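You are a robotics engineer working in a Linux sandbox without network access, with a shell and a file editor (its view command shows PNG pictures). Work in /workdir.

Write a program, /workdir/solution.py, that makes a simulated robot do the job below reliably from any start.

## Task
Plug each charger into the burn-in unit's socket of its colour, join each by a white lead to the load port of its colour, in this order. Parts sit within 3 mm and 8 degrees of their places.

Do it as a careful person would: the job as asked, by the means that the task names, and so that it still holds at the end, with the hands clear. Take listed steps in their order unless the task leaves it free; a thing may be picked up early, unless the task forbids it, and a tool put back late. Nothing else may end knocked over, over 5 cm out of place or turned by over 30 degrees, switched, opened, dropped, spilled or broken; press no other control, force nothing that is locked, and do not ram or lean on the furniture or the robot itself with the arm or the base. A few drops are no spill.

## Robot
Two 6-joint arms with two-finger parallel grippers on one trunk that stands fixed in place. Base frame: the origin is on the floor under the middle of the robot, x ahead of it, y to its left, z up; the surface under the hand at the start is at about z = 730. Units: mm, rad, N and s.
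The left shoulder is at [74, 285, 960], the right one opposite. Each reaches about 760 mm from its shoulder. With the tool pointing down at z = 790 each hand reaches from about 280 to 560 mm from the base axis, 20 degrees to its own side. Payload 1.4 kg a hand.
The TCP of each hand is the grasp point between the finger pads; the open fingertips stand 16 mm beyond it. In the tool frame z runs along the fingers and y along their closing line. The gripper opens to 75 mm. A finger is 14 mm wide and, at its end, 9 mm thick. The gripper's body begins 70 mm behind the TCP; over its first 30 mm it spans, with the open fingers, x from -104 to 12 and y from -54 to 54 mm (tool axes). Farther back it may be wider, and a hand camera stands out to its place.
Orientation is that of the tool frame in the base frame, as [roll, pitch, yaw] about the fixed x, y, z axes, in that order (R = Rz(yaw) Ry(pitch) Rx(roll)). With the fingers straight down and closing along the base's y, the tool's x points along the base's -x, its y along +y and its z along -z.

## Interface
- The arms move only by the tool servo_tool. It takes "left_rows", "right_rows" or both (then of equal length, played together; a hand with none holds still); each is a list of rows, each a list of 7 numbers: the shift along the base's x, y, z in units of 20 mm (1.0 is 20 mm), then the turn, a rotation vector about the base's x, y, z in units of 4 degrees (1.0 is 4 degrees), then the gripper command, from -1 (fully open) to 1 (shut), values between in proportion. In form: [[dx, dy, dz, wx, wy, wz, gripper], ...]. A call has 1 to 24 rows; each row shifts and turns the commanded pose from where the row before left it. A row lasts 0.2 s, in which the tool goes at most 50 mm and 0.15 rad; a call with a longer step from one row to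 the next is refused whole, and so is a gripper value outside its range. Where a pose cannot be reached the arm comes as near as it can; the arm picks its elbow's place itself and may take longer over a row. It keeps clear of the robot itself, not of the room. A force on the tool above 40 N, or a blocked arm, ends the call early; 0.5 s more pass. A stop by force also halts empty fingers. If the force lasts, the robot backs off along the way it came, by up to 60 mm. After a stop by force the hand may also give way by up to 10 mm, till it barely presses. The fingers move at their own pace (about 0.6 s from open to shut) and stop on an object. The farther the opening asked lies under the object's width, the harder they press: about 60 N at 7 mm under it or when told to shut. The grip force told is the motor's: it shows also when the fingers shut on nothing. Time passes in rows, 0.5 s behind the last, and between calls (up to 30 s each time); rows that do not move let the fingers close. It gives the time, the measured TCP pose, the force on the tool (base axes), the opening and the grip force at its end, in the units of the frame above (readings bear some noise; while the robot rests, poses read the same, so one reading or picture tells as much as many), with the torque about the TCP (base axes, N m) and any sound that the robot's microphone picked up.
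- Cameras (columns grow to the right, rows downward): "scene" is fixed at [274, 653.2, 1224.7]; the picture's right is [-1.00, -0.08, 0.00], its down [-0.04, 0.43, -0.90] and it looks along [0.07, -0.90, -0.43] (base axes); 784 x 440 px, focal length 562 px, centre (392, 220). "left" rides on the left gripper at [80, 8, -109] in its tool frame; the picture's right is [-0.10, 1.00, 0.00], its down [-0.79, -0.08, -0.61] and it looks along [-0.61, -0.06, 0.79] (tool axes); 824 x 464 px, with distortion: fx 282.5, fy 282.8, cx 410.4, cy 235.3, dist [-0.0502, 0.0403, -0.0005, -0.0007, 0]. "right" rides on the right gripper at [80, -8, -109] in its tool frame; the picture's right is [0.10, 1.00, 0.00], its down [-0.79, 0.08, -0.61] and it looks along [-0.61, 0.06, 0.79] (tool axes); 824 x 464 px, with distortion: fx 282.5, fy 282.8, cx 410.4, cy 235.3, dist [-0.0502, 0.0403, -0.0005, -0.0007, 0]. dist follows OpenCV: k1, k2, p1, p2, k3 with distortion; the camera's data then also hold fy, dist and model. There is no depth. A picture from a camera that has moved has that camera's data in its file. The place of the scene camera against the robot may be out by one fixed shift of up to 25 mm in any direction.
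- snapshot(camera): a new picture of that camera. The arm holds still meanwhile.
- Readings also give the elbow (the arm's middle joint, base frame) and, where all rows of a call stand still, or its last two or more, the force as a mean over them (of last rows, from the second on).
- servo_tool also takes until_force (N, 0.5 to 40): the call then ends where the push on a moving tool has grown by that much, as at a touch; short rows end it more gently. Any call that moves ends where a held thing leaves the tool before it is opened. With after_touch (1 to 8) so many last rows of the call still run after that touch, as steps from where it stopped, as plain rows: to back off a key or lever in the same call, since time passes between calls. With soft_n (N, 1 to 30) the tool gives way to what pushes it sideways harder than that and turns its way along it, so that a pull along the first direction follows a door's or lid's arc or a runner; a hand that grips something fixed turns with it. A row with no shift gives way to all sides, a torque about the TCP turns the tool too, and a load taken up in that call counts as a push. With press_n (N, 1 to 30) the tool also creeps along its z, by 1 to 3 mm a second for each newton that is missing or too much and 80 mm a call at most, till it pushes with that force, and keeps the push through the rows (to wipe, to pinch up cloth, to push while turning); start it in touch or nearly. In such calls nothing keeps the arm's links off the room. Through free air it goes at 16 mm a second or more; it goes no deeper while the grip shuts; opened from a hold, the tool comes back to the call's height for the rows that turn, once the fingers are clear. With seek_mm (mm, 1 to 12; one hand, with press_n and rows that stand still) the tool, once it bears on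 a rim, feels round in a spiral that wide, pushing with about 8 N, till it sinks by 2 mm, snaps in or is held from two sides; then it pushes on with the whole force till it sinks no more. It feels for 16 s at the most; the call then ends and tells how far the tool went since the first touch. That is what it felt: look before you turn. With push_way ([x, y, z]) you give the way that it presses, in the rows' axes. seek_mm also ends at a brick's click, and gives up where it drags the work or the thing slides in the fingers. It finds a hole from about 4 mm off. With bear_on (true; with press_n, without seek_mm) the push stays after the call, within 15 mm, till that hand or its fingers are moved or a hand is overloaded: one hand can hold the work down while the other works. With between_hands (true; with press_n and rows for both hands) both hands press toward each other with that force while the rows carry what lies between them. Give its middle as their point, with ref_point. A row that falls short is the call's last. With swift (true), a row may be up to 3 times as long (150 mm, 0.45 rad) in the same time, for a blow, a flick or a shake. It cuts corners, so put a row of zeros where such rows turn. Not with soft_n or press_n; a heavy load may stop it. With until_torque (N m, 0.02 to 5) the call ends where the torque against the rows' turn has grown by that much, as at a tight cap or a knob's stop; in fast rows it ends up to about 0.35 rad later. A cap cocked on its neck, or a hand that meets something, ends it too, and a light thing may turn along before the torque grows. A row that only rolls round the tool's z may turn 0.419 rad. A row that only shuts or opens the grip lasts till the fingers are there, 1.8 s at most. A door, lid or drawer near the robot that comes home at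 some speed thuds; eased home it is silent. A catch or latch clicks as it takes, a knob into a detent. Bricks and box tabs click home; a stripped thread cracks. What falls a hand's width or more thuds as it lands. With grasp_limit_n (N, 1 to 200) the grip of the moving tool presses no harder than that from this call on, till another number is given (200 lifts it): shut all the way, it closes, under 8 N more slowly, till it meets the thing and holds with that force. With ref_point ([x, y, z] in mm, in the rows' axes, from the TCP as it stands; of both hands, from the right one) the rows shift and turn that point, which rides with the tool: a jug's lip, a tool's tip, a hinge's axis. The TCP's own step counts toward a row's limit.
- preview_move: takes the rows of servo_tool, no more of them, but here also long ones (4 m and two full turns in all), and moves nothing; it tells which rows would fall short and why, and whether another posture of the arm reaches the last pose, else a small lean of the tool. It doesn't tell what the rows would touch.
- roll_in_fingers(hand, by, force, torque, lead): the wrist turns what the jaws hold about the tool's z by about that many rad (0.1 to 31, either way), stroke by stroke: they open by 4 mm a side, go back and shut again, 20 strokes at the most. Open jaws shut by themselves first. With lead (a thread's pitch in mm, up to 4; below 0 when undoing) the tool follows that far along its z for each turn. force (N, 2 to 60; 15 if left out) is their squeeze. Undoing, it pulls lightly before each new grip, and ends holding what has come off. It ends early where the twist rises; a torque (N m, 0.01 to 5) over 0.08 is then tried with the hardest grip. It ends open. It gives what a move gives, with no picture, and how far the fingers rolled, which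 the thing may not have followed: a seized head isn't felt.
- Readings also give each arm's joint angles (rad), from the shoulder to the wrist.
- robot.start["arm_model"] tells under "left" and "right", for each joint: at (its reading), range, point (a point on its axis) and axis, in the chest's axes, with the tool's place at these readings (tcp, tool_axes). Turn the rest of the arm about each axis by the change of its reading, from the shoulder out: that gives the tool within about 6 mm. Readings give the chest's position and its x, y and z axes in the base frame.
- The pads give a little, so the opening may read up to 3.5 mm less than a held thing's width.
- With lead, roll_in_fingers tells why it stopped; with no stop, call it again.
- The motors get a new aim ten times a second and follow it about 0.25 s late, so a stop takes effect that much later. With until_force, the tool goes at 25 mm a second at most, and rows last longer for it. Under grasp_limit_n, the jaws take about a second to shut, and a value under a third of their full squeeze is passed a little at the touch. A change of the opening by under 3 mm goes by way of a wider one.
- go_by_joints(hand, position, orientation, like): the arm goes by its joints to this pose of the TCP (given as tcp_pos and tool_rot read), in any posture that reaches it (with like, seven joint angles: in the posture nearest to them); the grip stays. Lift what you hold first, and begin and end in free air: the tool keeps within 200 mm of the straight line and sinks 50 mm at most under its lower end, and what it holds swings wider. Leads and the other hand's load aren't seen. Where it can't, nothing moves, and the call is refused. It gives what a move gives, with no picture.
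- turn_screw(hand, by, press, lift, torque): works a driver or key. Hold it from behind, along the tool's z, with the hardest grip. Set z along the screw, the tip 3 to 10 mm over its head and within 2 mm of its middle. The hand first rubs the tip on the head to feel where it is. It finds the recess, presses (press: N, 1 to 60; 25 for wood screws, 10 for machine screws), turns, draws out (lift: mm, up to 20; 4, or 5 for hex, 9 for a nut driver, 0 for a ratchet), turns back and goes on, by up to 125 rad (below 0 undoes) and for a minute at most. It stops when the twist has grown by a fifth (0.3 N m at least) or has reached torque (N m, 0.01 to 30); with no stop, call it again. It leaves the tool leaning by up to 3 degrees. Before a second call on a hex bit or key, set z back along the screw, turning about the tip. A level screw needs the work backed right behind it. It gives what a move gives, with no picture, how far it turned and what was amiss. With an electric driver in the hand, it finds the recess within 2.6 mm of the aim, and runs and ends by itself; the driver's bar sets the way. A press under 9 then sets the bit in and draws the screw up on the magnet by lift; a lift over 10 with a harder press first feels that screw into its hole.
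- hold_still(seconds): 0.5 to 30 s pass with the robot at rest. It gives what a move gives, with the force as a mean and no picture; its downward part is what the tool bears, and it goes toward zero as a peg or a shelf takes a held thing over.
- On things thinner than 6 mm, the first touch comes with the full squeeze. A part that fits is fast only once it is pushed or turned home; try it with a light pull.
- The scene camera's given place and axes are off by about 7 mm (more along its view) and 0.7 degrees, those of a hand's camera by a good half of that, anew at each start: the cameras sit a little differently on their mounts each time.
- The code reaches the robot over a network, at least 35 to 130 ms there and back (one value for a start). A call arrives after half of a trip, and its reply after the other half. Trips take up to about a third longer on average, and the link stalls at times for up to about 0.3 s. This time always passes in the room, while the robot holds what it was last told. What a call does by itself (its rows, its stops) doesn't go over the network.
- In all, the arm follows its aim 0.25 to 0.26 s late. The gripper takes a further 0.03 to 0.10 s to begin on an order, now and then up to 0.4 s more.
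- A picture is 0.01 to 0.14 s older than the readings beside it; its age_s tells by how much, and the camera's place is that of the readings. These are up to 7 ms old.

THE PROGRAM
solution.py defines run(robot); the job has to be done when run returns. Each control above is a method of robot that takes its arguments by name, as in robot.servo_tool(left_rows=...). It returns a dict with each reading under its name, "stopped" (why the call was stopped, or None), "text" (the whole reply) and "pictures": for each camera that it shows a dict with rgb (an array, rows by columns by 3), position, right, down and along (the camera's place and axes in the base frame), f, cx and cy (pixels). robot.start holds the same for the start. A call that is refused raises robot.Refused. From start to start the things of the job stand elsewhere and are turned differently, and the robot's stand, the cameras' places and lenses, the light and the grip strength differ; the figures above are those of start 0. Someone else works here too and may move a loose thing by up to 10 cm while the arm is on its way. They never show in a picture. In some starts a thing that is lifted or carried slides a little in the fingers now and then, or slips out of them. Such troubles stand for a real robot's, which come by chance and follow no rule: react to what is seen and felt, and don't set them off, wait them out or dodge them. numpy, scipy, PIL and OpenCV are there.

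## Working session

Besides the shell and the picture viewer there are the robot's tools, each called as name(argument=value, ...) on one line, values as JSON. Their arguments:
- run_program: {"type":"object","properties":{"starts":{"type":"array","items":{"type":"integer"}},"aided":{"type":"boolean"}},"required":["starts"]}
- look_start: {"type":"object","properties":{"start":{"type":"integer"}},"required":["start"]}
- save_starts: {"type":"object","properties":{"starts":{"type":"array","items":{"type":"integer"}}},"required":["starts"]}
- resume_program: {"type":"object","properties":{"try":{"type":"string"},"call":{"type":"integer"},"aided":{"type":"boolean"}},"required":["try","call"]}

Start 0 reads:
time_s: 0.0
left_tcp_pos: [273.4, 22.8, 977.9]
left_tool_rot: [-3.138, 0.008, 3.133]
left_contact_force: [0.3, 0.9, -0.1]
left_ft_torque: [0.01, 0.0, -0.01]
left_grip_width: 75.1
left_grip_force: 0.1
left_joint angles: [0.826, 0.41, 0.0, 1.337, 1.388, 1.574, 0.815]
left_elbow: [144.4, 208.8, 1199.8]
right_tcp_pos: [313.1, -240.9, 1021.9]
right_tool_rot: [3.136, 0.003, -3.134]
right_contact_force: [0.7, -0.6, 0.4]
right_ft_torque: [0.0, -0.04, -0.04]
right_grip_width: 75.0
right_grip_force: 0.0
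right_joint angles: [0.194, 0.126, 0.0, 1.525, 1.487, 1.566, 0.187]
right_elbow: [110.1, -289.4, 1222.8]
chest position: [-0.0, -0.1, 959.9]
chest axes: [[1.0, 0.0, 0.0], [0.0, 1.0, 0.0], [0.0, 0.0, 1.0]]
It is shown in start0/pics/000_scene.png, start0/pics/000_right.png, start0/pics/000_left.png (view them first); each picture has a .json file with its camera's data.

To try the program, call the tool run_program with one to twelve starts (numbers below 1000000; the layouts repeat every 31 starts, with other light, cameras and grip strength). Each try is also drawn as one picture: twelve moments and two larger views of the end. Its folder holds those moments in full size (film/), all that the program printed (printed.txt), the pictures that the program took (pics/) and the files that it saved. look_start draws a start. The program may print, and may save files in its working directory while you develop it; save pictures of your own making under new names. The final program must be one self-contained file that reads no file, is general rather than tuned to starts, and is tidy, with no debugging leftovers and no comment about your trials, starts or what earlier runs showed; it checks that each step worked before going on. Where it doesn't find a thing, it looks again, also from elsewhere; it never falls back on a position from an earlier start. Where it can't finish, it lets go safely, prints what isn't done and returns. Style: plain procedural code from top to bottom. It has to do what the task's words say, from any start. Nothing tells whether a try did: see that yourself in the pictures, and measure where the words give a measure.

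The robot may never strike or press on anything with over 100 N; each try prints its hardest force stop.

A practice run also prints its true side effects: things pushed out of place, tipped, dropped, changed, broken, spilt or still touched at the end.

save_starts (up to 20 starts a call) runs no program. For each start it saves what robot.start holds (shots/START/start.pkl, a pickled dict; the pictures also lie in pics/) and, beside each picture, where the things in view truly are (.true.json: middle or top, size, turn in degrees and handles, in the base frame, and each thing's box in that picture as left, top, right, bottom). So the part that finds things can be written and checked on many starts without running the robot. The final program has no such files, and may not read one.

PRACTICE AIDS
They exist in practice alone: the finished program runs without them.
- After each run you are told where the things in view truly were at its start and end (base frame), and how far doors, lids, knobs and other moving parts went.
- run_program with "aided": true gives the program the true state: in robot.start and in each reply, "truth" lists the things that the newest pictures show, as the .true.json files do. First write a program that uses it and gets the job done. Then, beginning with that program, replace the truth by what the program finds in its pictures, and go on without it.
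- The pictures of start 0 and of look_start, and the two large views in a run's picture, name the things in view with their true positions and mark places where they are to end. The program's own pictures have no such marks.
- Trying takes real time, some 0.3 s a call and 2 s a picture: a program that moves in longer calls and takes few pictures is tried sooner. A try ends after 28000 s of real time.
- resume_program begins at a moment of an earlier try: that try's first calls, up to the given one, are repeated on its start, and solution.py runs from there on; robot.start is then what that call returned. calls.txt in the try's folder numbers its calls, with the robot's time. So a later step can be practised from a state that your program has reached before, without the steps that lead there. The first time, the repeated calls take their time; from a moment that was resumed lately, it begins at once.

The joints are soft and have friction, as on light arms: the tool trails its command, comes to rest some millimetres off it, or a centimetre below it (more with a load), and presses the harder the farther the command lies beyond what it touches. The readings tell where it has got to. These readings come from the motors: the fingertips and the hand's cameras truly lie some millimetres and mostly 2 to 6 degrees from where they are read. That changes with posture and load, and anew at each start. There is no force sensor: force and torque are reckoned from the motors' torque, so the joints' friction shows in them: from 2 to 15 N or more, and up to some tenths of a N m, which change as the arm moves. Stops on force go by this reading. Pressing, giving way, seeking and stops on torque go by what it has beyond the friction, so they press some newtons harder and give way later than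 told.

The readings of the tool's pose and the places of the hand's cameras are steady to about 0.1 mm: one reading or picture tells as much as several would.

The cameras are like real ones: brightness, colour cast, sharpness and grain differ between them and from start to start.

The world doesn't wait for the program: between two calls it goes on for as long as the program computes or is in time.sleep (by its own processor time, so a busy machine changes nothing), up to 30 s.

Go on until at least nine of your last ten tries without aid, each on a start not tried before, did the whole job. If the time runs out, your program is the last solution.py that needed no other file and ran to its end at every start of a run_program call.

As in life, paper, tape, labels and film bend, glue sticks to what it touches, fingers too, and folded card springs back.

```bash
cd /workdir; ls -laR . | head -50; cat start0/pics/*.json; nproc; free -g; python3 -c "import cv2, scipy, numpy; print(cv2.__version__, scipy.__version__, numpy.__version__)"
```

```text
.:
total 16
drwxr-xr-x  4 agent agent 4096 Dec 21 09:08 .
drwxr-xr-x 22 root  root  4096 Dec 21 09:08 ..
drwxr-xr-x  2 agent agent 4096 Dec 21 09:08 pics
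drwxr-xr-x  3 agent agent 4096 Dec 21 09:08 start0

./pics:
total 8
drwxr-xr-x 2 agent agent 4096 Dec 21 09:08 .
drwxr-xr-x 4 agent agent 4096 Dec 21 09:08 ..

./start0:
total 12
drwxr-xr-x 3 agent agent 4096 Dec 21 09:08 .
drwxr-xr-x 4 agent agent 4096 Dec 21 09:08 ..
drwxr-xr-x 2 agent agent 4096 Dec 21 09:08 pics

./start0/pics:
total 1348
drwxr-xr-x 2 agent agent   4096 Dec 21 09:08 .
drwxr-xr-x 3 agent agent   4096 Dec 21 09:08 ..
-rw-r--r-- 1 agent agent    277 Jan  1  1970 000_left.json
-rw-r--r-- 1 agent agent 476284 Jan  1  1970 000_left.png
-rw-r--r-- 1 agent agent    276 Jan  1  1970 000_right.json
-rw-r--r-- 1 agent agent 438376 Jan  1  1970 000_right.png
-rw-r--r-- 1 agent agent    197 Jan  1  1970 000_scene.json
-rw-r--r-- 1 agent agent 436636 Jan  1  1970 000_scene.png
{"position": [191.8, 31.7, 1087.1], "right": [0.1073, 0.9942, -0.0028], "down": [0.7806, -0.0826, 0.6196], "along": [0.6158, -0.0686, -0.7849], "f": 282.5, "cx": 410.4, "cy": 235.3, "fy": 282.8, "dist": [-0.0502, 0.0403, -0.0005, -0.0007, 0], "model": "radial", "age_s": 0.036}{"position": [232.6, -250.2, 1130.9], "right": [-0.1045, 0.9945, 0.0048], "down": [0.784, 0.0795, 0.6156], "along": [0.6119, 0.0682, -0.7881], "f": 282.5, "cx": 410.4, "cy": 235.3, "fy": 282.8, "dist": [-0.0502, 0.0403, -0.0005, -0.0007, 0], "model": "radial", "age_s": 0.041}{"position": [274.0, 653.2, 1224.7], "right": [-0.9966, -0.0827, 0.0], "down": [-0.0357, 0.4308, -0.9017], "along": [0.0746, -0.8987, -0.4323], "f": 562.5, "cx": 392.0, "cy": 220.0, "age_s": 0.032}2
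               total        used        free      shared  buff/cache   available
Mem:               3           0           3           0           0           3
Swap:              0           0           0
4.12.0 1.16.1 2.3.5
```

View /workdir/start0/pics/000_scene.png

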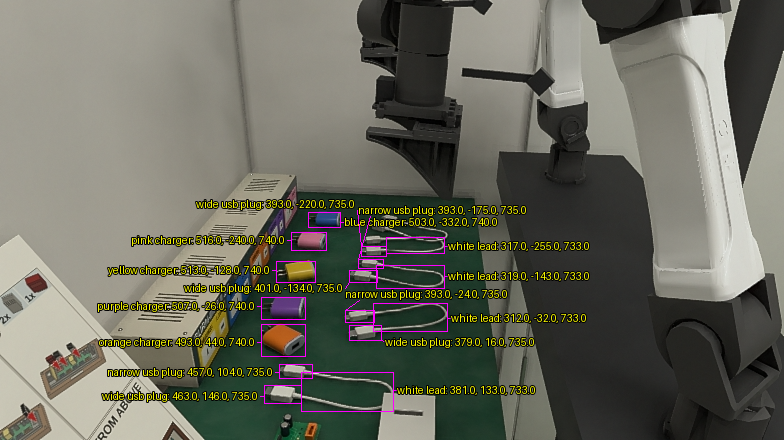

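View /workdir/start0/pics/000_right.png

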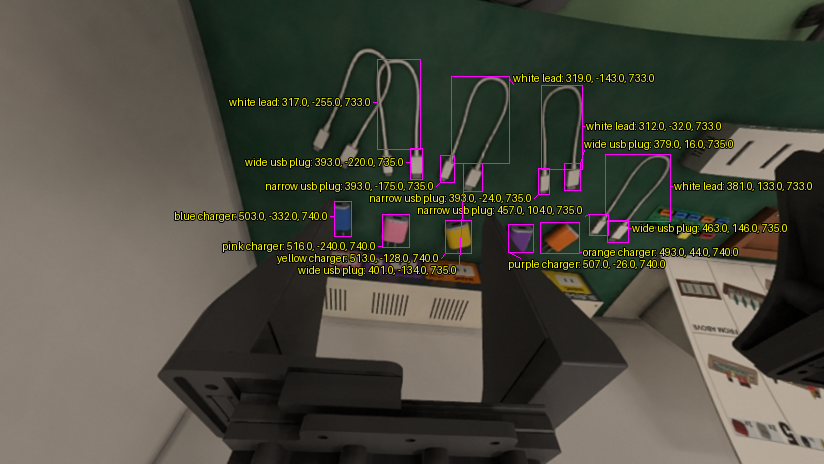

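View /workdir/start0/pics/000_left.png

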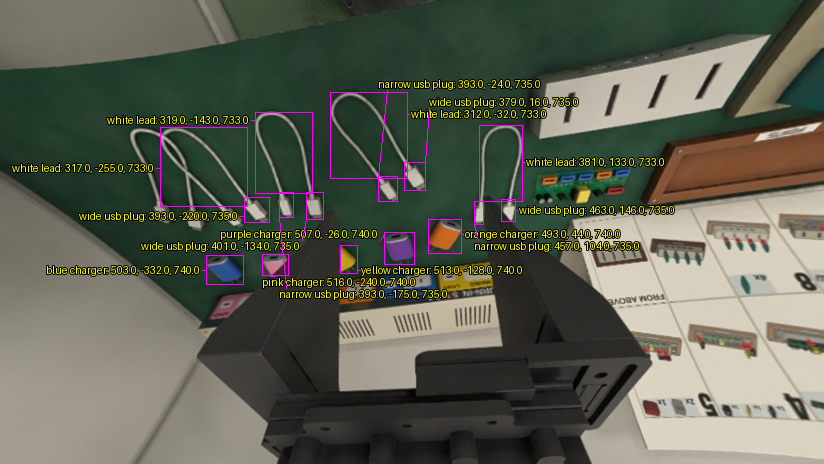

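save_starts(starts=[0,1,2,3,4,5,6,7,8,9,10,11,12,13,14,15,16,17,18,19])

```text
shots/0: start.pkl, pics/000_scene.true.json, pics/000_right.true.json, pics/000_left.true.json
shots/1: start.pkl, pics/000_scene.true.json, pics/000_right.true.json, pics/000_left.true.json
shots/2: start.pkl, pics/000_scene.true.json, pics/000_right.true.json, pics/000_left.true.json
shots/3: start.pkl, pics/000_scene.true.json, pics/000_right.true.json, pics/000_left.true.json
shots/4: start.pkl, pics/000_scene.true.json, pics/000_right.true.json, pics/000_left.true.json
shots/5: start.pkl, pics/000_scene.true.json, pics/000_right.true.json, pics/000_left.true.json
shots/6: start.pkl, pics/000_scene.true.json, pics/000_right.true.json, pics/000_left.true.json
shots/7: start.pkl, pics/000_scene.true.json, pics/000_right.true.json, pics/000_left.true.json
shots/8: start.pkl, pics/000_scene.true.json, pics/000_right.true.json, pics/000_left.true.json
shots/9: start.pkl, pics/000_scene.true.json, pics/000_right.true.json, pics/000_left.true.json
shots/10: start.pkl, pics/000_scene.true.json, pics/000_right.true.json, pics/000_left.true.json
shots/11: start.pkl, pics/000_scene.true.json, pics/000_right.true.json, pics/000_left.true.json
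shots/12: start.pkl, pics/000_scene.true.json, pics/000_right.true.json, pics/000_left.true.json
shots/13: start.pkl, pics/000_scene.true.json, pics/000_right.true.json, pics/000_left.true.json
shots/14: start.pkl, pics/000_scene.true.json, pics/000_right.true.json, pics/000_left.true.json
shots/15: start.pkl, pics/000_scene.true.json, pics/000_right.true.json, pics/000_left.true.json
shots/16: start.pkl, pics/000_scene.true.json, pics/000_right.true.json, pics/000_left.true.json
shots/17: start.pkl, pics/000_scene.true.json, pics/000_right.true.json, pics/000_left.true.json
shots/18: start.pkl, pics/000_scene.true.json, pics/000_right.true.json, pics/000_left.true.json
shots/19: start.pkl, pics/000_scene.true.json, pics/000_right.true.json, pics/000_left.true.json
```

look_start(start=1)

```text
time_s: 0.0
left_tcp_pos: [311.0, 361.3, 975.5]
left_tool_rot: [3.138, -0.007, -3.133]
left_contact_force: [0.1, 0.0, 0.0]
left_ft_torque: [0.01, 0.0, 0.0]
left_grip_width: 74.9
left_grip_force: 0.0
left_joint angles: [-0.202, 0.117, 0.0, 1.721, 1.309, 1.576, -0.194]
left_elbow: [109.1, 309.0, 1223.4]
right_tcp_pos: [303.1, -351.4, 977.6]
right_tool_rot: [3.137, 0.006, -3.131]
right_contact_force: [1.0, 0.0, 0.0]
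right_ft_torque: [-0.02, -0.03, -0.04]
right_grip_width: 75.0
right_grip_force: 0.1
right_joint angles: [-0.178, 0.07, 0.0, 1.763, 1.306, 1.564, -0.188]
right_elbow: [97.0, -306.8, 1221.4]
chest position: [0.0, -0.0, 960.2]
chest axes: [[1.0, 0.0, 0.0], [0.0, 1.0, 0.0], [0.0, 0.0, 1.0]]
pictures: runs/002_start1/pics/000_scene.png, runs/002_start1/pics/000_right.png, runs/002_start1/pics/000_left.png
```

```bash
cd /workdir; ls -R shots/0 runs; cat shots/0/pics/000_scene.true.json; echo; cat shots/0/pics/000_left.true.json; echo; python3 -c "
import pickle
d=pickle.load(open('shots/0/start.pkl','rb'))
for k,v in d.items():
    if k=='pictures':
        for c,p in v.items(): print(c,{a:(b if a!='rgb' else b.shape) for a,b in p.items()})
    else: print(k,':',v)
"
```

```text
runs:
002_start1

runs/002_start1:
pics

runs/002_start1/pics:
000_left.json
000_left.png
000_right.json
000_right.png
000_scene.json
000_scene.png

shots/0:
pics
start.pkl

shots/0/pics:
000_left.json
000_left.png
000_left.true.json
000_right.json
000_right.png
000_right.true.json
000_scene.json
000_scene.png
000_scene.true.json
{"time_s": 0.0, "things": [{"name": "yellow charger", "centre": [513.0, -128.0, 740.0], "size": [38.0, 20.0, 60.0], "yaw": -67.0, "tilt": 90, "foot_top_z": [730.0, 750.0], "box": [276, 261, 315, 282]}, {"name": "blue charger", "centre": [503.0, -332.0, 740.0], "size": [38.0, 20.0, 60.0], "yaw": -87.0, "tilt": 90, "foot_top_z": [730.0, 750.0], "box": [308, 212, 340, 227]}, {"name": "orange charger", "centre": [493.0, 44.0, 740.0], "size": [38.0, 20.0, 60.0], "yaw": -122.0, "tilt": 90, "foot_top_z": [730.0, 750.0], "box": [261, 324, 305, 356]}, {"name": "purple charger", "centre": [507.0, -26.0, 740.0], "size": [38.0, 20.0, 60.0], "yaw": -87.0, "tilt": 90, "foot_top_z": [730.0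, 750.0], "box": [261, 297, 305, 319]}, {"name": "pink charger", "centre": [516.0, -240.0, 740.0], "size": [38.0, 20.0, 60.0], "yaw": -94.0, "tilt": 90, "foot_top_z": [730.0, 750.0], "box": [291, 232, 326, 250]}, {"name": "white lead", "centre": [381.0, 133.0, 733.0], "corners": [[340.0, 151.0, 732.0], [337.0, 118.0, 732.0], [438.0, 106.0, 735.0], [442.0, 148.0, 735.0]], "top_z": 735.0, "box": [301, 372, 393, 411]}, {"name": "wide usb plug", "centre": [463.0, 146.0, 735.0], "size": [17.0, 11.0, 45.0], "yaw": -96.0, "tilt": 90, "foot_top_z": [730.0, 741.0], "box": [264, 385, 301, 403]}, {"name": "narrow usb plug", "centre": [457.0, 104.0, 735.0], "size": [13.0, 10.0, 42.0], "yaw": -96.0, "tilt": 90, "foot_top_z": [730.0, 740.0], "box": [279, 364, 312, 378]}, {"name": "white lead", "centre": [312.0, -32.0, 733.0], "corners": [[360.0, 9.0, 735.0], [267.0, -34.0, 732.0], [279.0, -65.0, 732.0], [375.0, -30.0, 735.0]], "top_z": 735.0, "box": [373, 303, 447, 331]}, {"name": "wide usb plug", "centre": [379.0, 16.0, 735.0], "size": [17.0, 11.0, 45.0], "yaw": -69.0, "tilt": 90, "foot_top_z": [730.0, 741.0], "box": [349, 325, 381, 340]}, {"name": "narrow usb plug", "centre": [393.0, -24.0, 735.0], "size": [13.0, 10.0, 42.0], "yaw": -69.0, "tilt": 90, "foot_top_z": [730.0, 740.0], "box": [345, 310, 374, 322]}, {"name": "white lead", "centre": [319.0, -143.0, 733.0], "corners": [[279.0, -122.0, 732.0], [274.0, -155.0, 732.0], [374.0, -172.0, 735.0], [381.0, -131.0, 735.0]], "top_z": 735.0, "box": [376, 265, 444, 288]}, {"name": "wide usb plug", "centre": [401.0, -134.0, 735.0], "size": [17.0, 11.0, 45.0], "yaw": -99.0, "tilt": 90, "foot_top_z": [730.0, 741.0], "box": [349, 270, 377, 282]}, {"name": "narrow usb plug", "centre": [393.0, -175.0, 735.0], "size": [13.0, 10.0, 42.0], "yaw":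 -99.0, "tilt": 90, "foot_top_z": [730.0, 740.0], "box": [358, 259, 383, 268]}, {"name": "white lead", "centre": [317.0, -255.0, 733.0], "corners": [[373.0, -224.0, 735.0], [273.0, -247.0, 732.0], [277.0, -280.0, 733.0], [378.0, -267.0, 736.0]], "top_z": 736.0, "box": [386, 237, 444, 253]}, {"name": "wide usb plug", "centre": [393.0, -220.0, 735.0], "size": [17.0, 11.0, 45.0], "yaw": -81.0, "tilt": 90, "foot_top_z": [730.0, 741.0], "box": [361, 246, 386, 256]}]}
{"time_s": 0.0, "things": [{"name": "yellow charger", "centre": [513.0, -128.0, 740.0], "size": [38.0, 20.0, 60.0], "yaw": -67.0, "tilt": 90, "foot_top_z": [730.0, 750.0], "box": [340, 245, 357, 273]}, {"name": "blue charger", "centre": [503.0, -332.0, 740.0], "size": [38.0, 20.0, 60.0], "yaw": -87.0, "tilt": 90, "foot_top_z": [730.0, 750.0], "box": [206, 255, 243, 284]}, {"name": "orange charger", "centre": [493.0, 44.0, 740.0], "size": [38.0, 20.0, 60.0], "yaw": -122.0, "tilt": 90, "foot_top_z": [730.0, 750.0], "box": [428, 219, 461, 253]}, {"name": "purple charger", "centre": [507.0, -26.0, 740.0], "size": [38.0, 20.0, 60.0], "yaw": -87.0, "tilt": 90, "foot_top_z": [730.0, 750.0], "box": [384, 232, 414, 264]}, {"name": "pink charger", "centre": [516.0, -240.0, 740.0], "size": [38.0, 20.0, 60.0], "yaw": -94.0, "tilt": 90, "foot_top_z": [730.0, 750.0], "box": [262, 254, 288, 275]}, {"name": "white lead", "centre": [381.0, 133.0, 733.0], "corners": [[340.0, 151.0, 732.0], [337.0, 118.0, 732.0], [438.0, 106.0, 735.0], [442.0, 148.0, 735.0]], "top_z": 735.0, "box": [479, 125, 522, 201]}, {"name": "wide usb plug", "centre": [463.0, 146.0, 735.0], "size": [17.0, 11.0, 45.0], "yaw": -96.0, "tilt": 90, "foot_top_z": [730.0, 741.0], "box": [501, 199, 515, 221]}, {"name": "narrow usb plug", "centre": [457.0, 104.0, 735.0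], "size": [13.0, 10.0, 42.0], "yaw": -96.0, "tilt": 90, "foot_top_z": [730.0, 740.0], "box": [474, 201, 483, 224]}, {"name": "white lead", "centre": [312.0, -32.0, 733.0], "corners": [[360.0, 9.0, 735.0], [267.0, -34.0, 732.0], [279.0, -65.0, 732.0], [375.0, -30.0, 735.0]], "top_z": 735.0, "box": [330, 92, 407, 178]}, {"name": "wide usb plug", "centre": [379.0, 16.0, 735.0], "size": [17.0, 11.0, 45.0], "yaw": -69.0, "tilt": 90, "foot_top_z": [730.0, 741.0], "box": [404, 162, 425, 190]}, {"name": "narrow usb plug", "centre": [393.0, -24.0, 735.0], "size": [13.0, 10.0, 42.0], "yaw": -69.0, "tilt": 90, "foot_top_z": [730.0, 740.0], "box": [378, 176, 397, 201]}, {"name": "white lead", "centre": [319.0, -143.0, 733.0], "corners": [[279.0, -122.0, 732.0], [274.0, -155.0, 732.0], [374.0, -172.0, 735.0], [381.0, -131.0, 735.0]], "top_z": 735.0, "box": [255, 112, 312, 193]}, {"name": "wide usb plug", "centre": [401.0, -134.0, 735.0], "size": [17.0, 11.0, 45.0], "yaw": -99.0, "tilt": 90, "foot_top_z": [730.0, 741.0], "box": [306, 192, 323, 219]}, {"name": "narrow usb plug", "centre": [393.0, -175.0, 735.0], "size": [13.0, 10.0, 42.0], "yaw": -99.0, "tilt": 90, "foot_top_z": [730.0, 740.0], "box": [279, 192, 293, 217]}, {"name": "white lead", "centre": [317.0, -255.0, 733.0], "corners": [[373.0, -224.0, 735.0], [273.0, -247.0, 732.0], [277.0, -280.0, 733.0], [378.0, -267.0, 736.0]], "top_z": 736.0, "box": [160, 127, 247, 206]}, {"name": "wide usb plug", "centre": [393.0, -220.0, 735.0], "size": [17.0, 11.0, 45.0], "yaw": -81.0, "tilt": 90, "foot_top_z": [730.0, 741.0], "box": [244, 197, 269, 222]}]}
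stopped : None
text : time_s: 0.0
left_tcp_pos: [273.4, 22.8, 977.9]
left_tool_rot: [-3.138, 0.008, 3.133]
left_contact_force: [0.3, 0.9, -0.1]
left_ft_torque: [0.01, 0.0, -0.01]
left_grip_width: 75.1
left_grip_force: 0.1
left_joint angles: [0.826, 0.41, 0.0, 1.337, 1.388, 1.574, 0.815]
left_elbow: [144.4, 208.8, 1199.8]
right_tcp_pos: [313.1, -240.9, 1021.9]
right_tool_rot: [3.136, 0.003, -3.134]
right_contact_force: [0.7, -0.6, 0.4]
right_ft_torque: [0.0, -0.04, -0.04]
right_grip_width: 75.0
right_grip_force: 0.0
right_joint angles: [0.194, 0.126, 0.0, 1.525, 1.487, 1.566, 0.187]
right_elbow: [110.1, -289.4, 1222.8]
chest position: [-0.0, -0.1, 959.9]
chest axes: [[1.0, 0.0, 0.0], [0.0, 1.0, 0.0], [0.0, 0.0, 1.0]]
time_s : 0.0
left_tcp_pos : [273.4, 22.8, 977.9]
left_tool_rot : [-3.138, 0.008, 3.133]
left_contact_force : [0.3, 0.9, -0.1]
left_ft_torque : [0.01, 0.0, -0.01]
left_grip_width : 75.1
left_grip_force : 0.1
left_joint angles : [0.826, 0.41, 0.0, 1.337, 1.388, 1.574, 0.815]
left_elbow : [144.4, 208.8, 1199.8]
right_tcp_pos : [313.1, -240.9, 1021.9]
right_tool_rot : [3.136, 0.003, -3.134]
right_contact_force : [0.7, -0.6, 0.4]
right_ft_torque : [0.0, -0.04, -0.04]
right_grip_width : 75.0
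right_grip_force : 0.0
right_joint angles : [0.194, 0.126, 0.0, 1.525, 1.487, 1.566, 0.187]
right_elbow : [110.1, -289.4, 1222.8]
chest position : [-0.0, -0.1, 959.9]
chest axes : [[1.0, 0.0, 0.0], [0.0, 1.0, 0.0], [0.0, 0.0, 1.0]]
scene {'position': array([ 274. ,  653.2, 1224.7]), 'right': array([-0.9966, -0.0827,  0.    ]), 'down': array([-0.0357,  0.4308, -0.9017]), 'along': array([ 0.0746, -0.8987, -0.4323]), 'f': 562.5, 'cx': 392.0, 'cy': 220.0, 'age_s': 0.032, 'rgb': (440, 784, 3)}
right {'position': array([ 232.6, -250.2, 1130.9]), 'right': array([-0.1045,  0.9945,  0.0048]), 'down': array([0.784 , 0.0795, 0.6156]), 'along': array([ 0.6119,  0.0682, -0.7881]), 'f': 282.5, 'cx': 410.4, 'cy': 235.3, 'fy': 282.8, 'dist': array([-0.0502,  0.0403, -0.0005, -0.0007,  0.    ]), 'model': 'radial', 'age_s': 0.041, 'rgb': (464, 824, 3)}
left {'position': array([ 191.8,   31.7, 1087.1]), 'right': array([ 0.1073,  0.9942, -0.0028]), 'down': array([ 0.7806, -0.0826,  0.6196]), 'along': array([ 0.6158, -0.0686, -0.7849]), 'f': 282.5, 'cx': 410.4, 'cy': 235.3, 'fy': 282.8, 'dist': array([-0.0502,  0.0403, -0.0005, -0.0007,  0.    ]), 'model': 'radial', 'age_s': 0.036, 'rgb': (464, 824, 3)}
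arm_model : {'left': {'at': [0.82484, 0.40998, 0.0, 1.3364, 1.38771, 1.57481, 0.81542], 'range': [[-2.58309, 3.01942], [-1.53589, 2.05949], [0.0, 0.0], [0.03491, 3.05433], [-1.53589, 1.53589], [0.03491, 3.10669], [-2.05949, 2.05949]], 'point': [[60.0, 300.0, -40.9], [73.6, 285.3, 0.0], [73.6, 285.3, 0.0], [145.0, 208.0, 242.1], [315.8, 23.2, 258.4], [343.0, -6.3, 184.7], [316.5, 22.7, 149.1]], 'axis': [[0.0, 0.0, -1.0], [0.7345, 0.6787, 0.0], [0.0, 0.0, 0.0], [0.7345, 0.6787, 0.0], [0.7345, 0.6787, 0.0], [0.6786, -0.7344, 0.0076], [-0.0081, 0.0029, 1.0]], 'slides': [False, False, False, False, False, False, False], 'tcp': [273.5, 22.7, 17.8], 'tool_axes': [[-0.9999, 0.0093, -0.0081], [0.0094, 1.0, -0.0028], [0.0081, -0.0029, -1.0]]}, 'right': {'at': [0.1946, 0.12549, 0.0, 1.52489, 1.48702, 1.56539, 0.1871], 'range': [[-2.58309, 3.01942], [-1.53589, 2.05949], [0.0, 0.0], [0.03491, 3.05433], [-1.53589, 1.53589], [0.03491, 3.10669], [-2.05949, 2.05949]], 'point': [[60.0, -300.0, -40.9], [79.6, -296.1, 0.0], [79.6, -296.1, 0.0], [112.0, -289.7, 261.9], [356.3, -241.6, 302.2], [395.4, -233.9, 228.4], [356.8, -241.3, 192.9]], 'axis': [[0.0, 0.0, 1.0], [-0.1933, 0.9811, 0.0], [0.0, 0.0, 0.0], [-0.1933, 0.9811, 0.0], [-0.1933, 0.9811, 0.0], [-0.9811, -0.1933, -0.0041], [0.003, 0.006, -1.0]], 'slides': [False, False, False, False, False, False, False], 'tcp': [313.1, -240.9, 61.8], 'tool_axes': [[-1.0, -0.0075, -0.003], [-0.0075, 1.0, 0.006], [0.003, 0.006, -1.0]]}}
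```

View /workdir/runs/002_start1/pics/000_scene.png

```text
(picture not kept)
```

```bash
cd /workdir; mkdir -p dev; cat > dev/montage.py <<'E'
import sys, cv2, numpy as np
def montage(files, cols, out, scale=1.0, labels=None):
    ims=[cv2.imread(f) if isinstance(f,str) else f for f in files]
    ims=[cv2.resize(i,None,fx=scale,fy=scale,interpolation=cv2.INTER_AREA if scale<1 else cv2.INTER_CUBIC) for i in ims]
    h=max(i.shape[0] for i in ims); w=max(i.shape[1] for i in ims)
    rows=(len(ims)+cols-1)//cols
    M=np.zeros((rows*h,cols*w,3),np.uint8)
    for k,i in enumerate(ims):
        r,c=divmod(k,cols); M[r*h:r*h+i.shape[0],c*w:c*w+i.shape[1]]=i
        if labels: cv2.putText(M,str(labels[k]),(c*w+4,r*h+16),cv2.FONT_HERSHEY_SIMPLEX,0.5,(0,255,255),1)
    cv2.imwrite(out,M)
if __name__=='__main__':
    out=sys.argv[1]; cols=int(sys.argv[2]); scale=float(sys.argv[3]); fs=sys.argv[4:]
    montage(fs,cols,out,scale,[ '/'.join(f.split('/')[-3:]) for f in fs])
E
python3 dev/montage.py dev/m.png 2 1.0 shots/{2,3,4,5,6,7}/pics/000_scene.png
python3 - <<'E'
import pickle, json
for s in range(20):
    d=pickle.load(open(f'shots/{s}/start.pkl','rb'))
    print(s,d['left_tcp_pos'],d['right_tcp_pos'],d['chest position'],d['pictures']['scene']['position'],d['pictures']['scene']['along'],d['pictures']['scene']['f'],d['pictures']['left']['f'],d['pictures']['left']['rgb'].shape)
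    th={}
    for c in ['scene','left','right']:
        for t in json.load(open(f'shots/{s}/pics/000_{c}.true.json'))['things']:
            th[(t['name'],tuple(t['centre']))]=t
    print('   ',sorted([(t['name'].split()[0],t['centre'],t.get('yaw')) for t in th.values() if 'charger' in t['name']],key=lambda x:x[1][1]))
    print('   ',set(t['name'] for t in th.values() if 'charger' not in t['name']), set(tuple(t['size']) for t in th.values() if 'size' in t))
E
```

```text
0 [273.4, 22.8, 977.9] [313.1, -240.9, 1021.9] [-0.0, -0.1, 959.9] [ 274.   653.2 1224.7] [ 0.0746 -0.8987 -0.4323] 562.5 282.5 (464, 824, 3)
    [('blue', [503.0, -332.0, 740.0], -87.0), ('pink', [516.0, -240.0, 740.0], -94.0), ('yellow', [513.0, -128.0, 740.0], -67.0), ('purple', [507.0, -26.0, 740.0], -87.0), ('orange', [493.0, 44.0, 740.0], -122.0)]
    {'white lead', 'wide usb plug', 'narrow usb plug'} {(17.0, 11.0, 45.0), (38.0, 20.0, 60.0), (13.0, 10.0, 42.0)}
1 [311.0, 361.3, 975.5] [303.1, -351.4, 977.6] [0.0, -0.0, 960.2] [ 202.2  247.4 1746.2] [ 0.1424 -0.4    -0.9054] 604.4 282.5 (464, 824, 3)
    [('blue', [458.0, -397.0, 740.0], -89.0), ('pink', [459.0, -292.0, 740.0], -114.0), ('yellow', [433.0, -155.0, 740.0], -87.0), ('purple', [455.0, -90.0, 740.0], -78.0), ('orange', [464.0, 29.0, 740.0], -109.0)]
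    {'white lead', 'wide usb plug', 'narrow usb plug'} {(17.0, 11.0, 45.0), (38.0, 20.0, 60.0), (13.0, 10.0, 42.0)}
2 [296.5, 398.6, 975.2] [326.5, -221.9, 977.8] [0.0, 0.0, 959.9] [  10.8  759.6 1144.7] [ 0.3546 -0.8979 -0.261 ] 604.4 282.5 (464, 824, 3)
    [('blue', [518.0, -328.0, 740.0], -100.0), ('pink', [506.0, -230.0, 740.0], -67.0), ('yellow', [491.0, -94.0, 740.0], -83.0), ('purple', [491.0, -32.0, 740.0], -88.0), ('orange', [496.0, 70.0, 740.0], -112.0)]
    {'white lead', 'wide usb plug', 'narrow usb plug'} {(17.0, 11.0, 45.0), (38.0, 20.0, 60.0), (13.0, 10.0, 42.0)}
3 [297.3, 393.9, 974.4] [341.7, -246.9, 1013.2] [0.2, 0.0, 960.1] [  37.6  754.6 1120.9] [ 0.3408 -0.9058 -0.2519] 604.4 282.5 (464, 824, 3)
    [('blue', [500.0, -321.0, 740.0], -51.0), ('pink', [522.0, -251.0, 740.0], -91.0), ('yellow', [486.0, -138.0, 740.0], -99.0), ('purple', [497.0, -58.0, 740.0], -119.0), ('orange', [488.0, 66.0, 740.0], -92.0)]
    {'white lead', 'wide usb plug', 'narrow usb plug'} {(17.0, 11.0, 45.0), (38.0, 20.0, 60.0), (13.0, 10.0, 42.0)}
4 [272.2, -23.0, 978.1] [327.5, -423.6, 977.7] [0.1, -0.0, 959.8] [  49.5  -98.7 1688.2] [ 0.3655 -0.056  -0.9291] 469.3 282.5 (464, 824, 3)
    [('blue', [454.0, -414.0, 740.0], -77.0), ('pink', [466.0, -336.0, 740.0], -112.0), ('yellow', [446.0, -225.0, 740.0], -106.0), ('purple', [441.0, -133.0, 740.0], -90.0), ('orange', [468.0, -42.0, 740.0], -98.0)]
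    {'white lead', 'wide usb plug', 'narrow usb plug'} {(17.0, 11.0, 45.0), (38.0, 20.0, 60.0), (13.0, 10.0, 42.0)}
5 [306.4, 373.0, 976.7] [323.7, -268.0, 1013.9] [0.1, -0.1, 960.0] [  53.5  290.8 2071.3] [ 0.302  -0.2849 -0.9097] 604.4 282.5 (464, 824, 3)
    [('blue', [517.0, -358.0, 740.0], -100.0), ('pink', [487.0, -293.0, 740.0], -75.0), ('yellow', [506.0, -188.0, 740.0], -78.0), ('purple', [497.0, -74.0, 740.0], -94.0), ('orange', [518.0, 20.0, 740.0], -75.0)]
    {'white lead', 'wide usb plug', 'narrow usb plug'} {(17.0, 11.0, 45.0), (38.0, 20.0, 60.0), (13.0, 10.0, 42.0)}
6 [298.5, 393.7, 976.9] [288.9, -270.0, 977.3] [-0.1, -0.0, 960.0] [ 175.6  177.3 1764.5] [ 0.2132 -0.2936 -0.9319] 601.2 282.5 (464, 824, 3)
    [('blue', [500.0, -338.0, 740.0], -110.0), ('pink', [517.0, -244.0, 740.0], -90.0), ('yellow', [502.0, -122.0, 740.0], -74.0), ('purple', [500.0, -46.0, 740.0], -71.0), ('orange', [489.0, 42.0, 740.0], -68.0)]
    {'white lead', 'wide usb plug', 'narrow usb plug'} {(17.0, 11.0, 45.0), (38.0, 20.0, 60.0), (13.0, 10.0, 42.0)}
7 [273.0, -8.5, 978.2] [251.9, -304.2, 1018.9] [-0.3, -0.1, 960.1] [ 520.9  374.3 1477.2] [-0.2369 -0.6158 -0.7515] 604.4 282.5 (464, 824, 3)
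    [('blue', [440.0, -400.0, 740.0], -98.0), ('pink', [459.0, -332.0, 740.0], -89.0), ('yellow', [449.0, -198.0, 740.0], -92.0), ('purple', [465.0, -114.0, 740.0], -74.0), ('orange', [465.0, -21.0, 740.0], -84.0)]
    {'white lead', 'wide usb plug', 'narrow usb plug'} {(17.0, 11.0, 45.0), (38.0, 20.0, 60.0), (13.0, 10.0, 42.0)}
8 [296.1, 397.8, 974.8] [333.7, -300.6, 977.7] [0.0, -0.0, 959.8] [ 106.4   24.3 1764.6] [ 0.3106  0.0311 -0.95  ] 524.9 282.5 (464, 824, 3)
    [('blue', [515.0, -296.0, 740.0], -90.0), ('pink', [517.0, -233.0, 740.0], -103.0), ('yellow', [519.0, -125.0, 740.0], -88.0), ('purple', [506.0, -34.0, 740.0], -74.0), ('orange', [519.0, 50.0, 740.0], -94.0)]
    {'white lead', 'wide usb plug', 'narrow usb plug'} {(17.0, 11.0, 45.0), (38.0, 20.0, 60.0), (13.0, 10.0, 42.0)}
9 [273.0, 31.4, 977.9] [301.5, -255.4, 1023.9] [0.1, -0.2, 960.0] [ 231.7  684.1 1083.5] [ 0.1434 -0.9605 -0.2383] 604.4 282.5 (464, 824, 3)
    [('blue', [514.0, -324.0, 740.0], -74.0), ('pink', [491.0, -232.0, 740.0], -80.0), ('yellow', [493.0, -97.0, 740.0], -85.0), ('purple', [492.0, -29.0, 740.0], -89.0), ('orange', [480.0, 41.0, 740.0], -91.0)]
    {'white lead', 'wide usb plug', 'narrow usb plug'} {(17.0, 11.0, 45.0), (38.0, 20.0, 60.0), (13.0, 10.0, 42.0)}
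10 [313.5, 347.0, 973.4] [298.7, -327.9, 977.6] [0.0, 0.0, 960.1] [ 124.    68.7 1772.6] [ 0.3377 -0.1098 -0.9348] 503.4 282.5 (464, 824, 3)
    [('blue', [522.0, -446.0, 740.0], -96.0), ('pink', [510.0, -382.0, 740.0], -82.0), ('yellow', [494.0, -233.0, 740.0], -115.0), ('purple', [500.0, -154.0, 740.0], -66.0), ('orange', [514.0, -63.0, 740.0], -98.0)]
    {'white lead', 'wide usb plug', 'narrow usb plug'} {(17.0, 11.0, 45.0), (38.0, 20.0, 60.0), (13.0, 10.0, 42.0)}
11 [271.2, 44.0, 977.8] [277.5, -281.1, 977.1] [0.1, -0.0, 959.8] [ 173.8  677.2 1066.4] [ 0.2392 -0.9452 -0.2221] 604.4 282.5 (464, 824, 3)
    [('blue', [498.0, -313.0, 740.0], -80.0), ('pink', [512.0, -235.0, 740.0], -96.0), ('yellow', [502.0, -148.0, 740.0], -103.0), ('purple', [500.0, -46.0, 740.0], -106.0), ('orange', [505.0, 57.0, 740.0], -108.0)]
    {'white lead', 'wide usb plug', 'narrow usb plug'} {(17.0, 11.0, 45.0), (38.0, 20.0, 60.0), (13.0, 10.0, 42.0)}
12 [275.1, 6.5, 977.8] [291.7, -267.7, 977.4] [0.0, -0.0, 960.0] [ 160.8  648.5 1169.9] [ 0.3547 -0.8683 -0.3467] 600.5 282.5 (464, 824, 3)
    [('blue', [511.0, -340.0, 740.0], -121.0), ('pink', [517.0, -242.0, 740.0], -100.0), ('yellow', [519.0, -155.0, 740.0], -100.0), ('purple', [483.0, -83.0, 740.0], -87.0), ('orange', [487.0, 69.0, 740.0], -104.0)]
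    {'white lead', 'wide usb plug', 'narrow usb plug'} {(17.0, 11.0, 45.0), (38.0, 20.0, 60.0), (13.0, 10.0, 42.0)}
13 [273.0, -5.0, 1000.0] [294.4, -351.6, 977.5] [0.1, 0.0, 960.0] [ 490.  -404.4 1728.4] [-0.0892  0.224  -0.9705] 466.7 282.5 (464, 824, 3)
    [('blue', [453.0, -436.0, 740.0], -87.0), ('pink', [462.0, -374.0, 740.0], -82.0), ('yellow', [440.0, -197.0, 740.0], -92.0), ('purple', [461.0, -129.0, 740.0], -80.0), ('orange', [465.0, -65.0, 740.0], -92.0)]
    {'white lead', 'wide usb plug', 'narrow usb plug'} {(17.0, 11.0, 45.0), (38.0, 20.0, 60.0), (13.0, 10.0, 42.0)}
14 [297.2, 396.5, 975.2] [298.2, -259.0, 1002.8] [0.1, 0.1, 959.9] [-245.5 -356.4 1443. ] [ 0.675   0.3432 -0.6531] 604.4 282.5 (464, 824, 3)
    [('blue', [502.0, -327.0, 740.0], -81.0), ('pink', [491.0, -245.0, 740.0], -129.0), ('yellow', [503.0, -109.0, 740.0], -91.0), ('purple', [505.0, -42.0, 740.0], -81.0), ('orange', [509.0, 63.0, 740.0], -65.0)]
    {'white lead', 'wide usb plug', 'narrow usb plug'} {(17.0, 11.0, 45.0), (38.0, 20.0, 60.0), (13.0, 10.0, 42.0)}
15 [298.0, 395.3, 974.4] [320.9, -320.3, 977.6] [0.1, 0.0, 960.0] [ 140.3   48.6 1770.2] [ 0.2893 -0.0248 -0.9569] 493.3 282.5 (464, 824, 3)
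    [('blue', [508.0, -306.0, 740.0], -74.0), ('pink', [497.0, -235.0, 740.0], -104.0), ('yellow', [489.0, -132.0, 740.0], -105.0), ('purple', [502.0, -52.0, 740.0], -88.0), ('orange', [496.0, 34.0, 740.0], -99.0)]
    {'white lead', 'wide usb plug', 'narrow usb plug'} {(17.0, 11.0, 45.0), (38.0, 20.0, 60.0), (13.0, 10.0, 42.0)}
16 [296.7, 398.4, 975.5] [353.0, -294.9, 977.8] [-0.0, -0.0, 959.8] [  64.4   49.8 1749.5] [ 0.372  -0.0071 -0.9282] 510.3 282.5 (464, 824, 3)
    [('blue', [518.0, -327.0, 740.0], -87.0), ('pink', [512.0, -206.0, 740.0], -65.0), ('yellow', [491.0, -111.0, 740.0], -78.0), ('purple', [519.0, -47.0, 740.0], -80.0), ('orange', [510.0, 65.0, 740.0], -78.0)]
    {'white lead', 'wide usb plug', 'narrow usb plug'} {(17.0, 11.0, 45.0), (38.0, 20.0, 60.0), (13.0, 10.0, 42.0)}
17 [307.1, 367.6, 974.9] [257.0, -300.4, 1009.1] [-0.2, -0.0, 960.0] [  73.   654.6 1364.2] [ 0.3615 -0.7833 -0.5057] 604.4 282.5 (464, 824, 3)
    [('blue', [488.0, -394.0, 740.0], -109.0), ('pink', [499.0, -295.0, 740.0], -101.0), ('yellow', [520.0, -202.0, 740.0], -93.0), ('purple', [494.0, -118.0, 740.0], -78.0), ('orange', [494.0, -3.0, 740.0], -117.0)]
    {'white lead', 'wide usb plug', 'narrow usb plug'} {(17.0, 11.0, 45.0), (38.0, 20.0, 60.0), (13.0, 10.0, 42.0)}
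18 [298.9, 395.3, 974.9] [316.9, -236.4, 1029.5] [-0.2, -0.0, 959.8] [   2.6  773.4 1057.7] [ 0.3728 -0.9125 -0.1684] 604.4 282.5 (464, 824, 3)
    [('blue', [496.0, -329.0, 740.0], -91.0), ('pink', [491.0, -256.0, 740.0], -69.0), ('yellow', [513.0, -117.0, 740.0], -79.0), ('purple', [484.0, -23.0, 740.0], -86.0), ('orange', [516.0, 38.0, 740.0], -90.0)]
    {'white lead', 'wide usb plug', 'narrow usb plug'} {(17.0, 11.0, 45.0), (38.0, 20.0, 60.0), (13.0, 10.0, 42.0)}
19 [297.6, 396.0, 975.8] [325.7, -223.9, 977.7] [-0.1, 0.0, 960.0] [ 473.9   29.6 1800.2] [-0.0254 -0.0531 -0.9983] 488.4 282.5 (464, 824, 3)
    [('blue', [488.0, -331.0, 740.0], -123.0), ('pink', [499.0, -254.0, 740.0], -98.0), ('yellow', [507.0, -91.0, 740.0], -95.0), ('purple', [501.0, -26.0, 740.0], -90.0), ('orange', [508.0, 43.0, 740.0], -103.0)]
    {'white lead', 'wide usb plug', 'narrow usb plug'} {(17.0, 11.0, 45.0), (38.0, 20.0, 60.0), (13.0, 10.0, 42.0)}
```

View /workdir/dev/m.png

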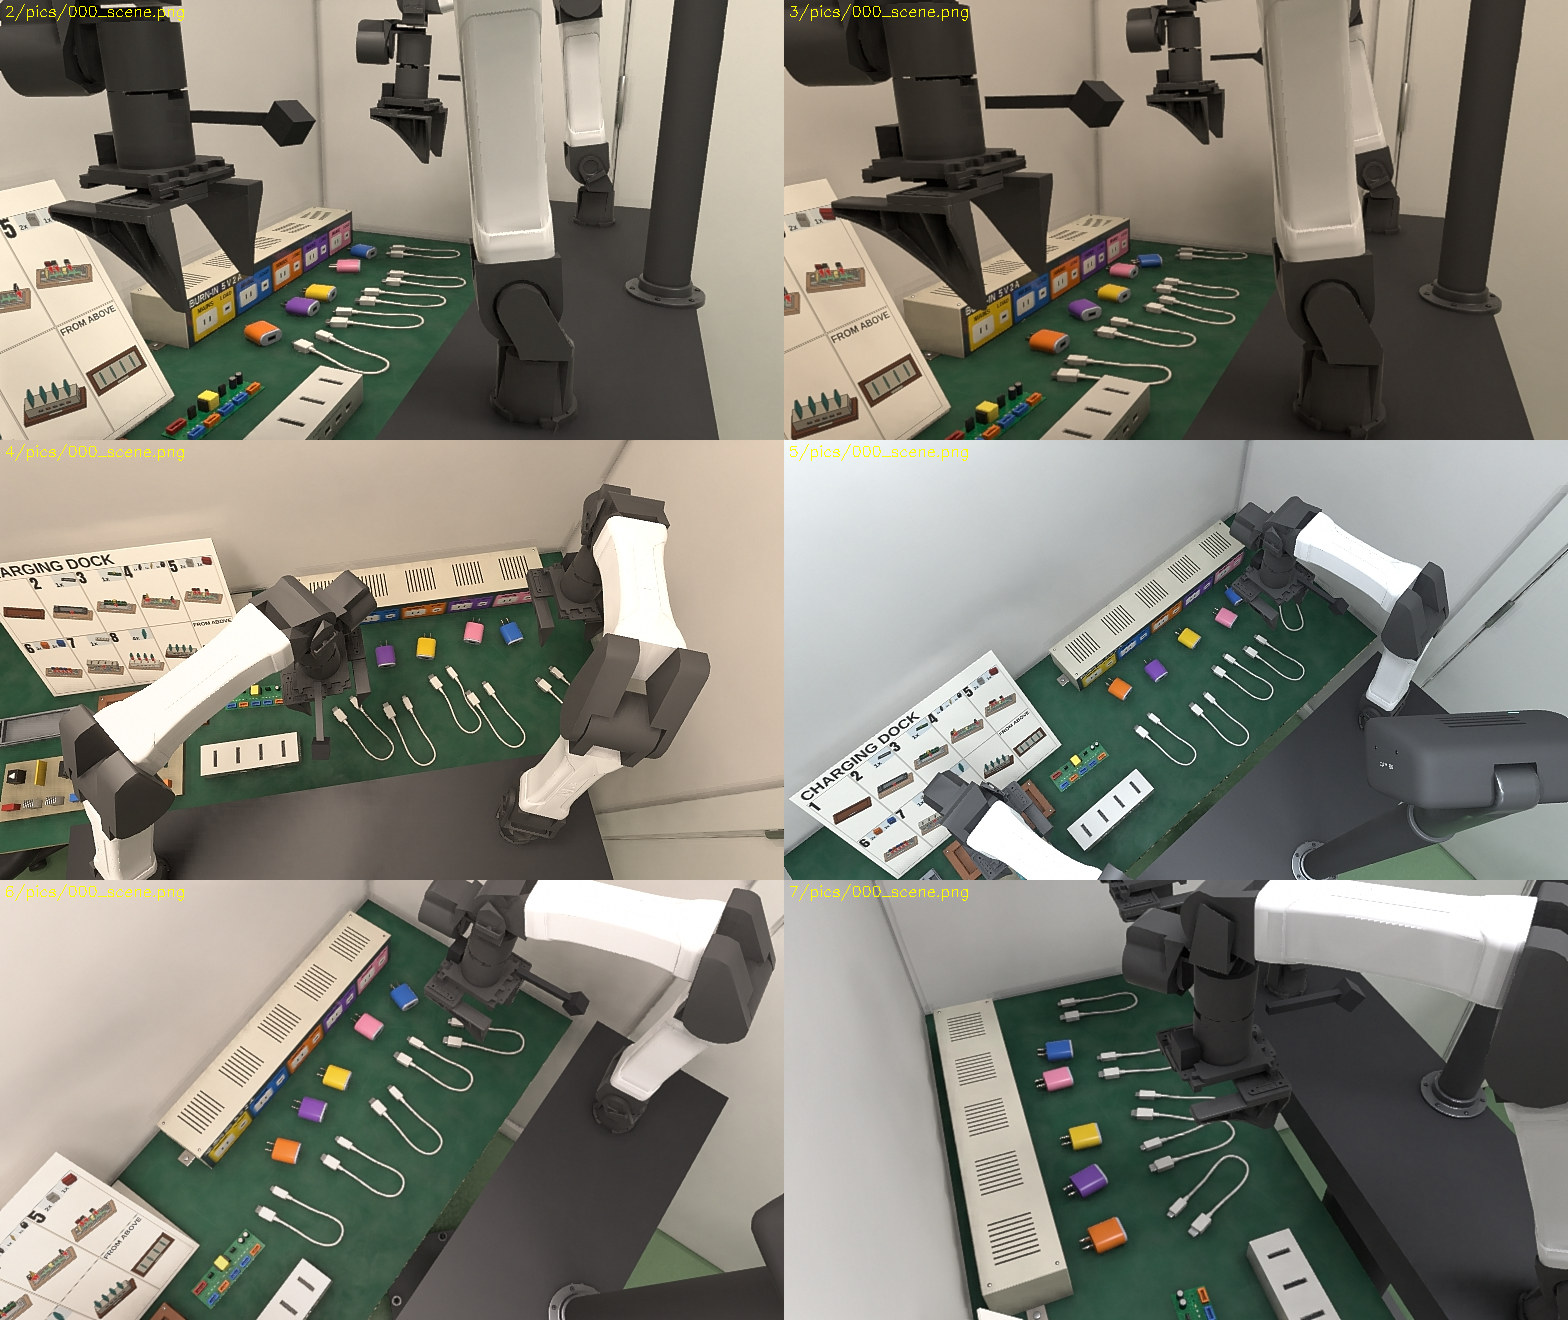

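```bash
cd /workdir; python3 - <<'E'
import cv2
a=cv2.imread('shots/2/pics/000_scene.png')[190:400,120:480]
b=cv2.imread('shots/14/pics/000_scene.png')
cv2.imwrite('dev/a.png',cv2.resize(a,None,fx=4,fy=4,interpolation=cv2.INTER_CUBIC))
cv2.imwrite('dev/b.png',cv2.resize(b,None,fx=2,fy=2,interpolation=cv2.INTER_CUBIC))
E
```

```text
(no output)
```

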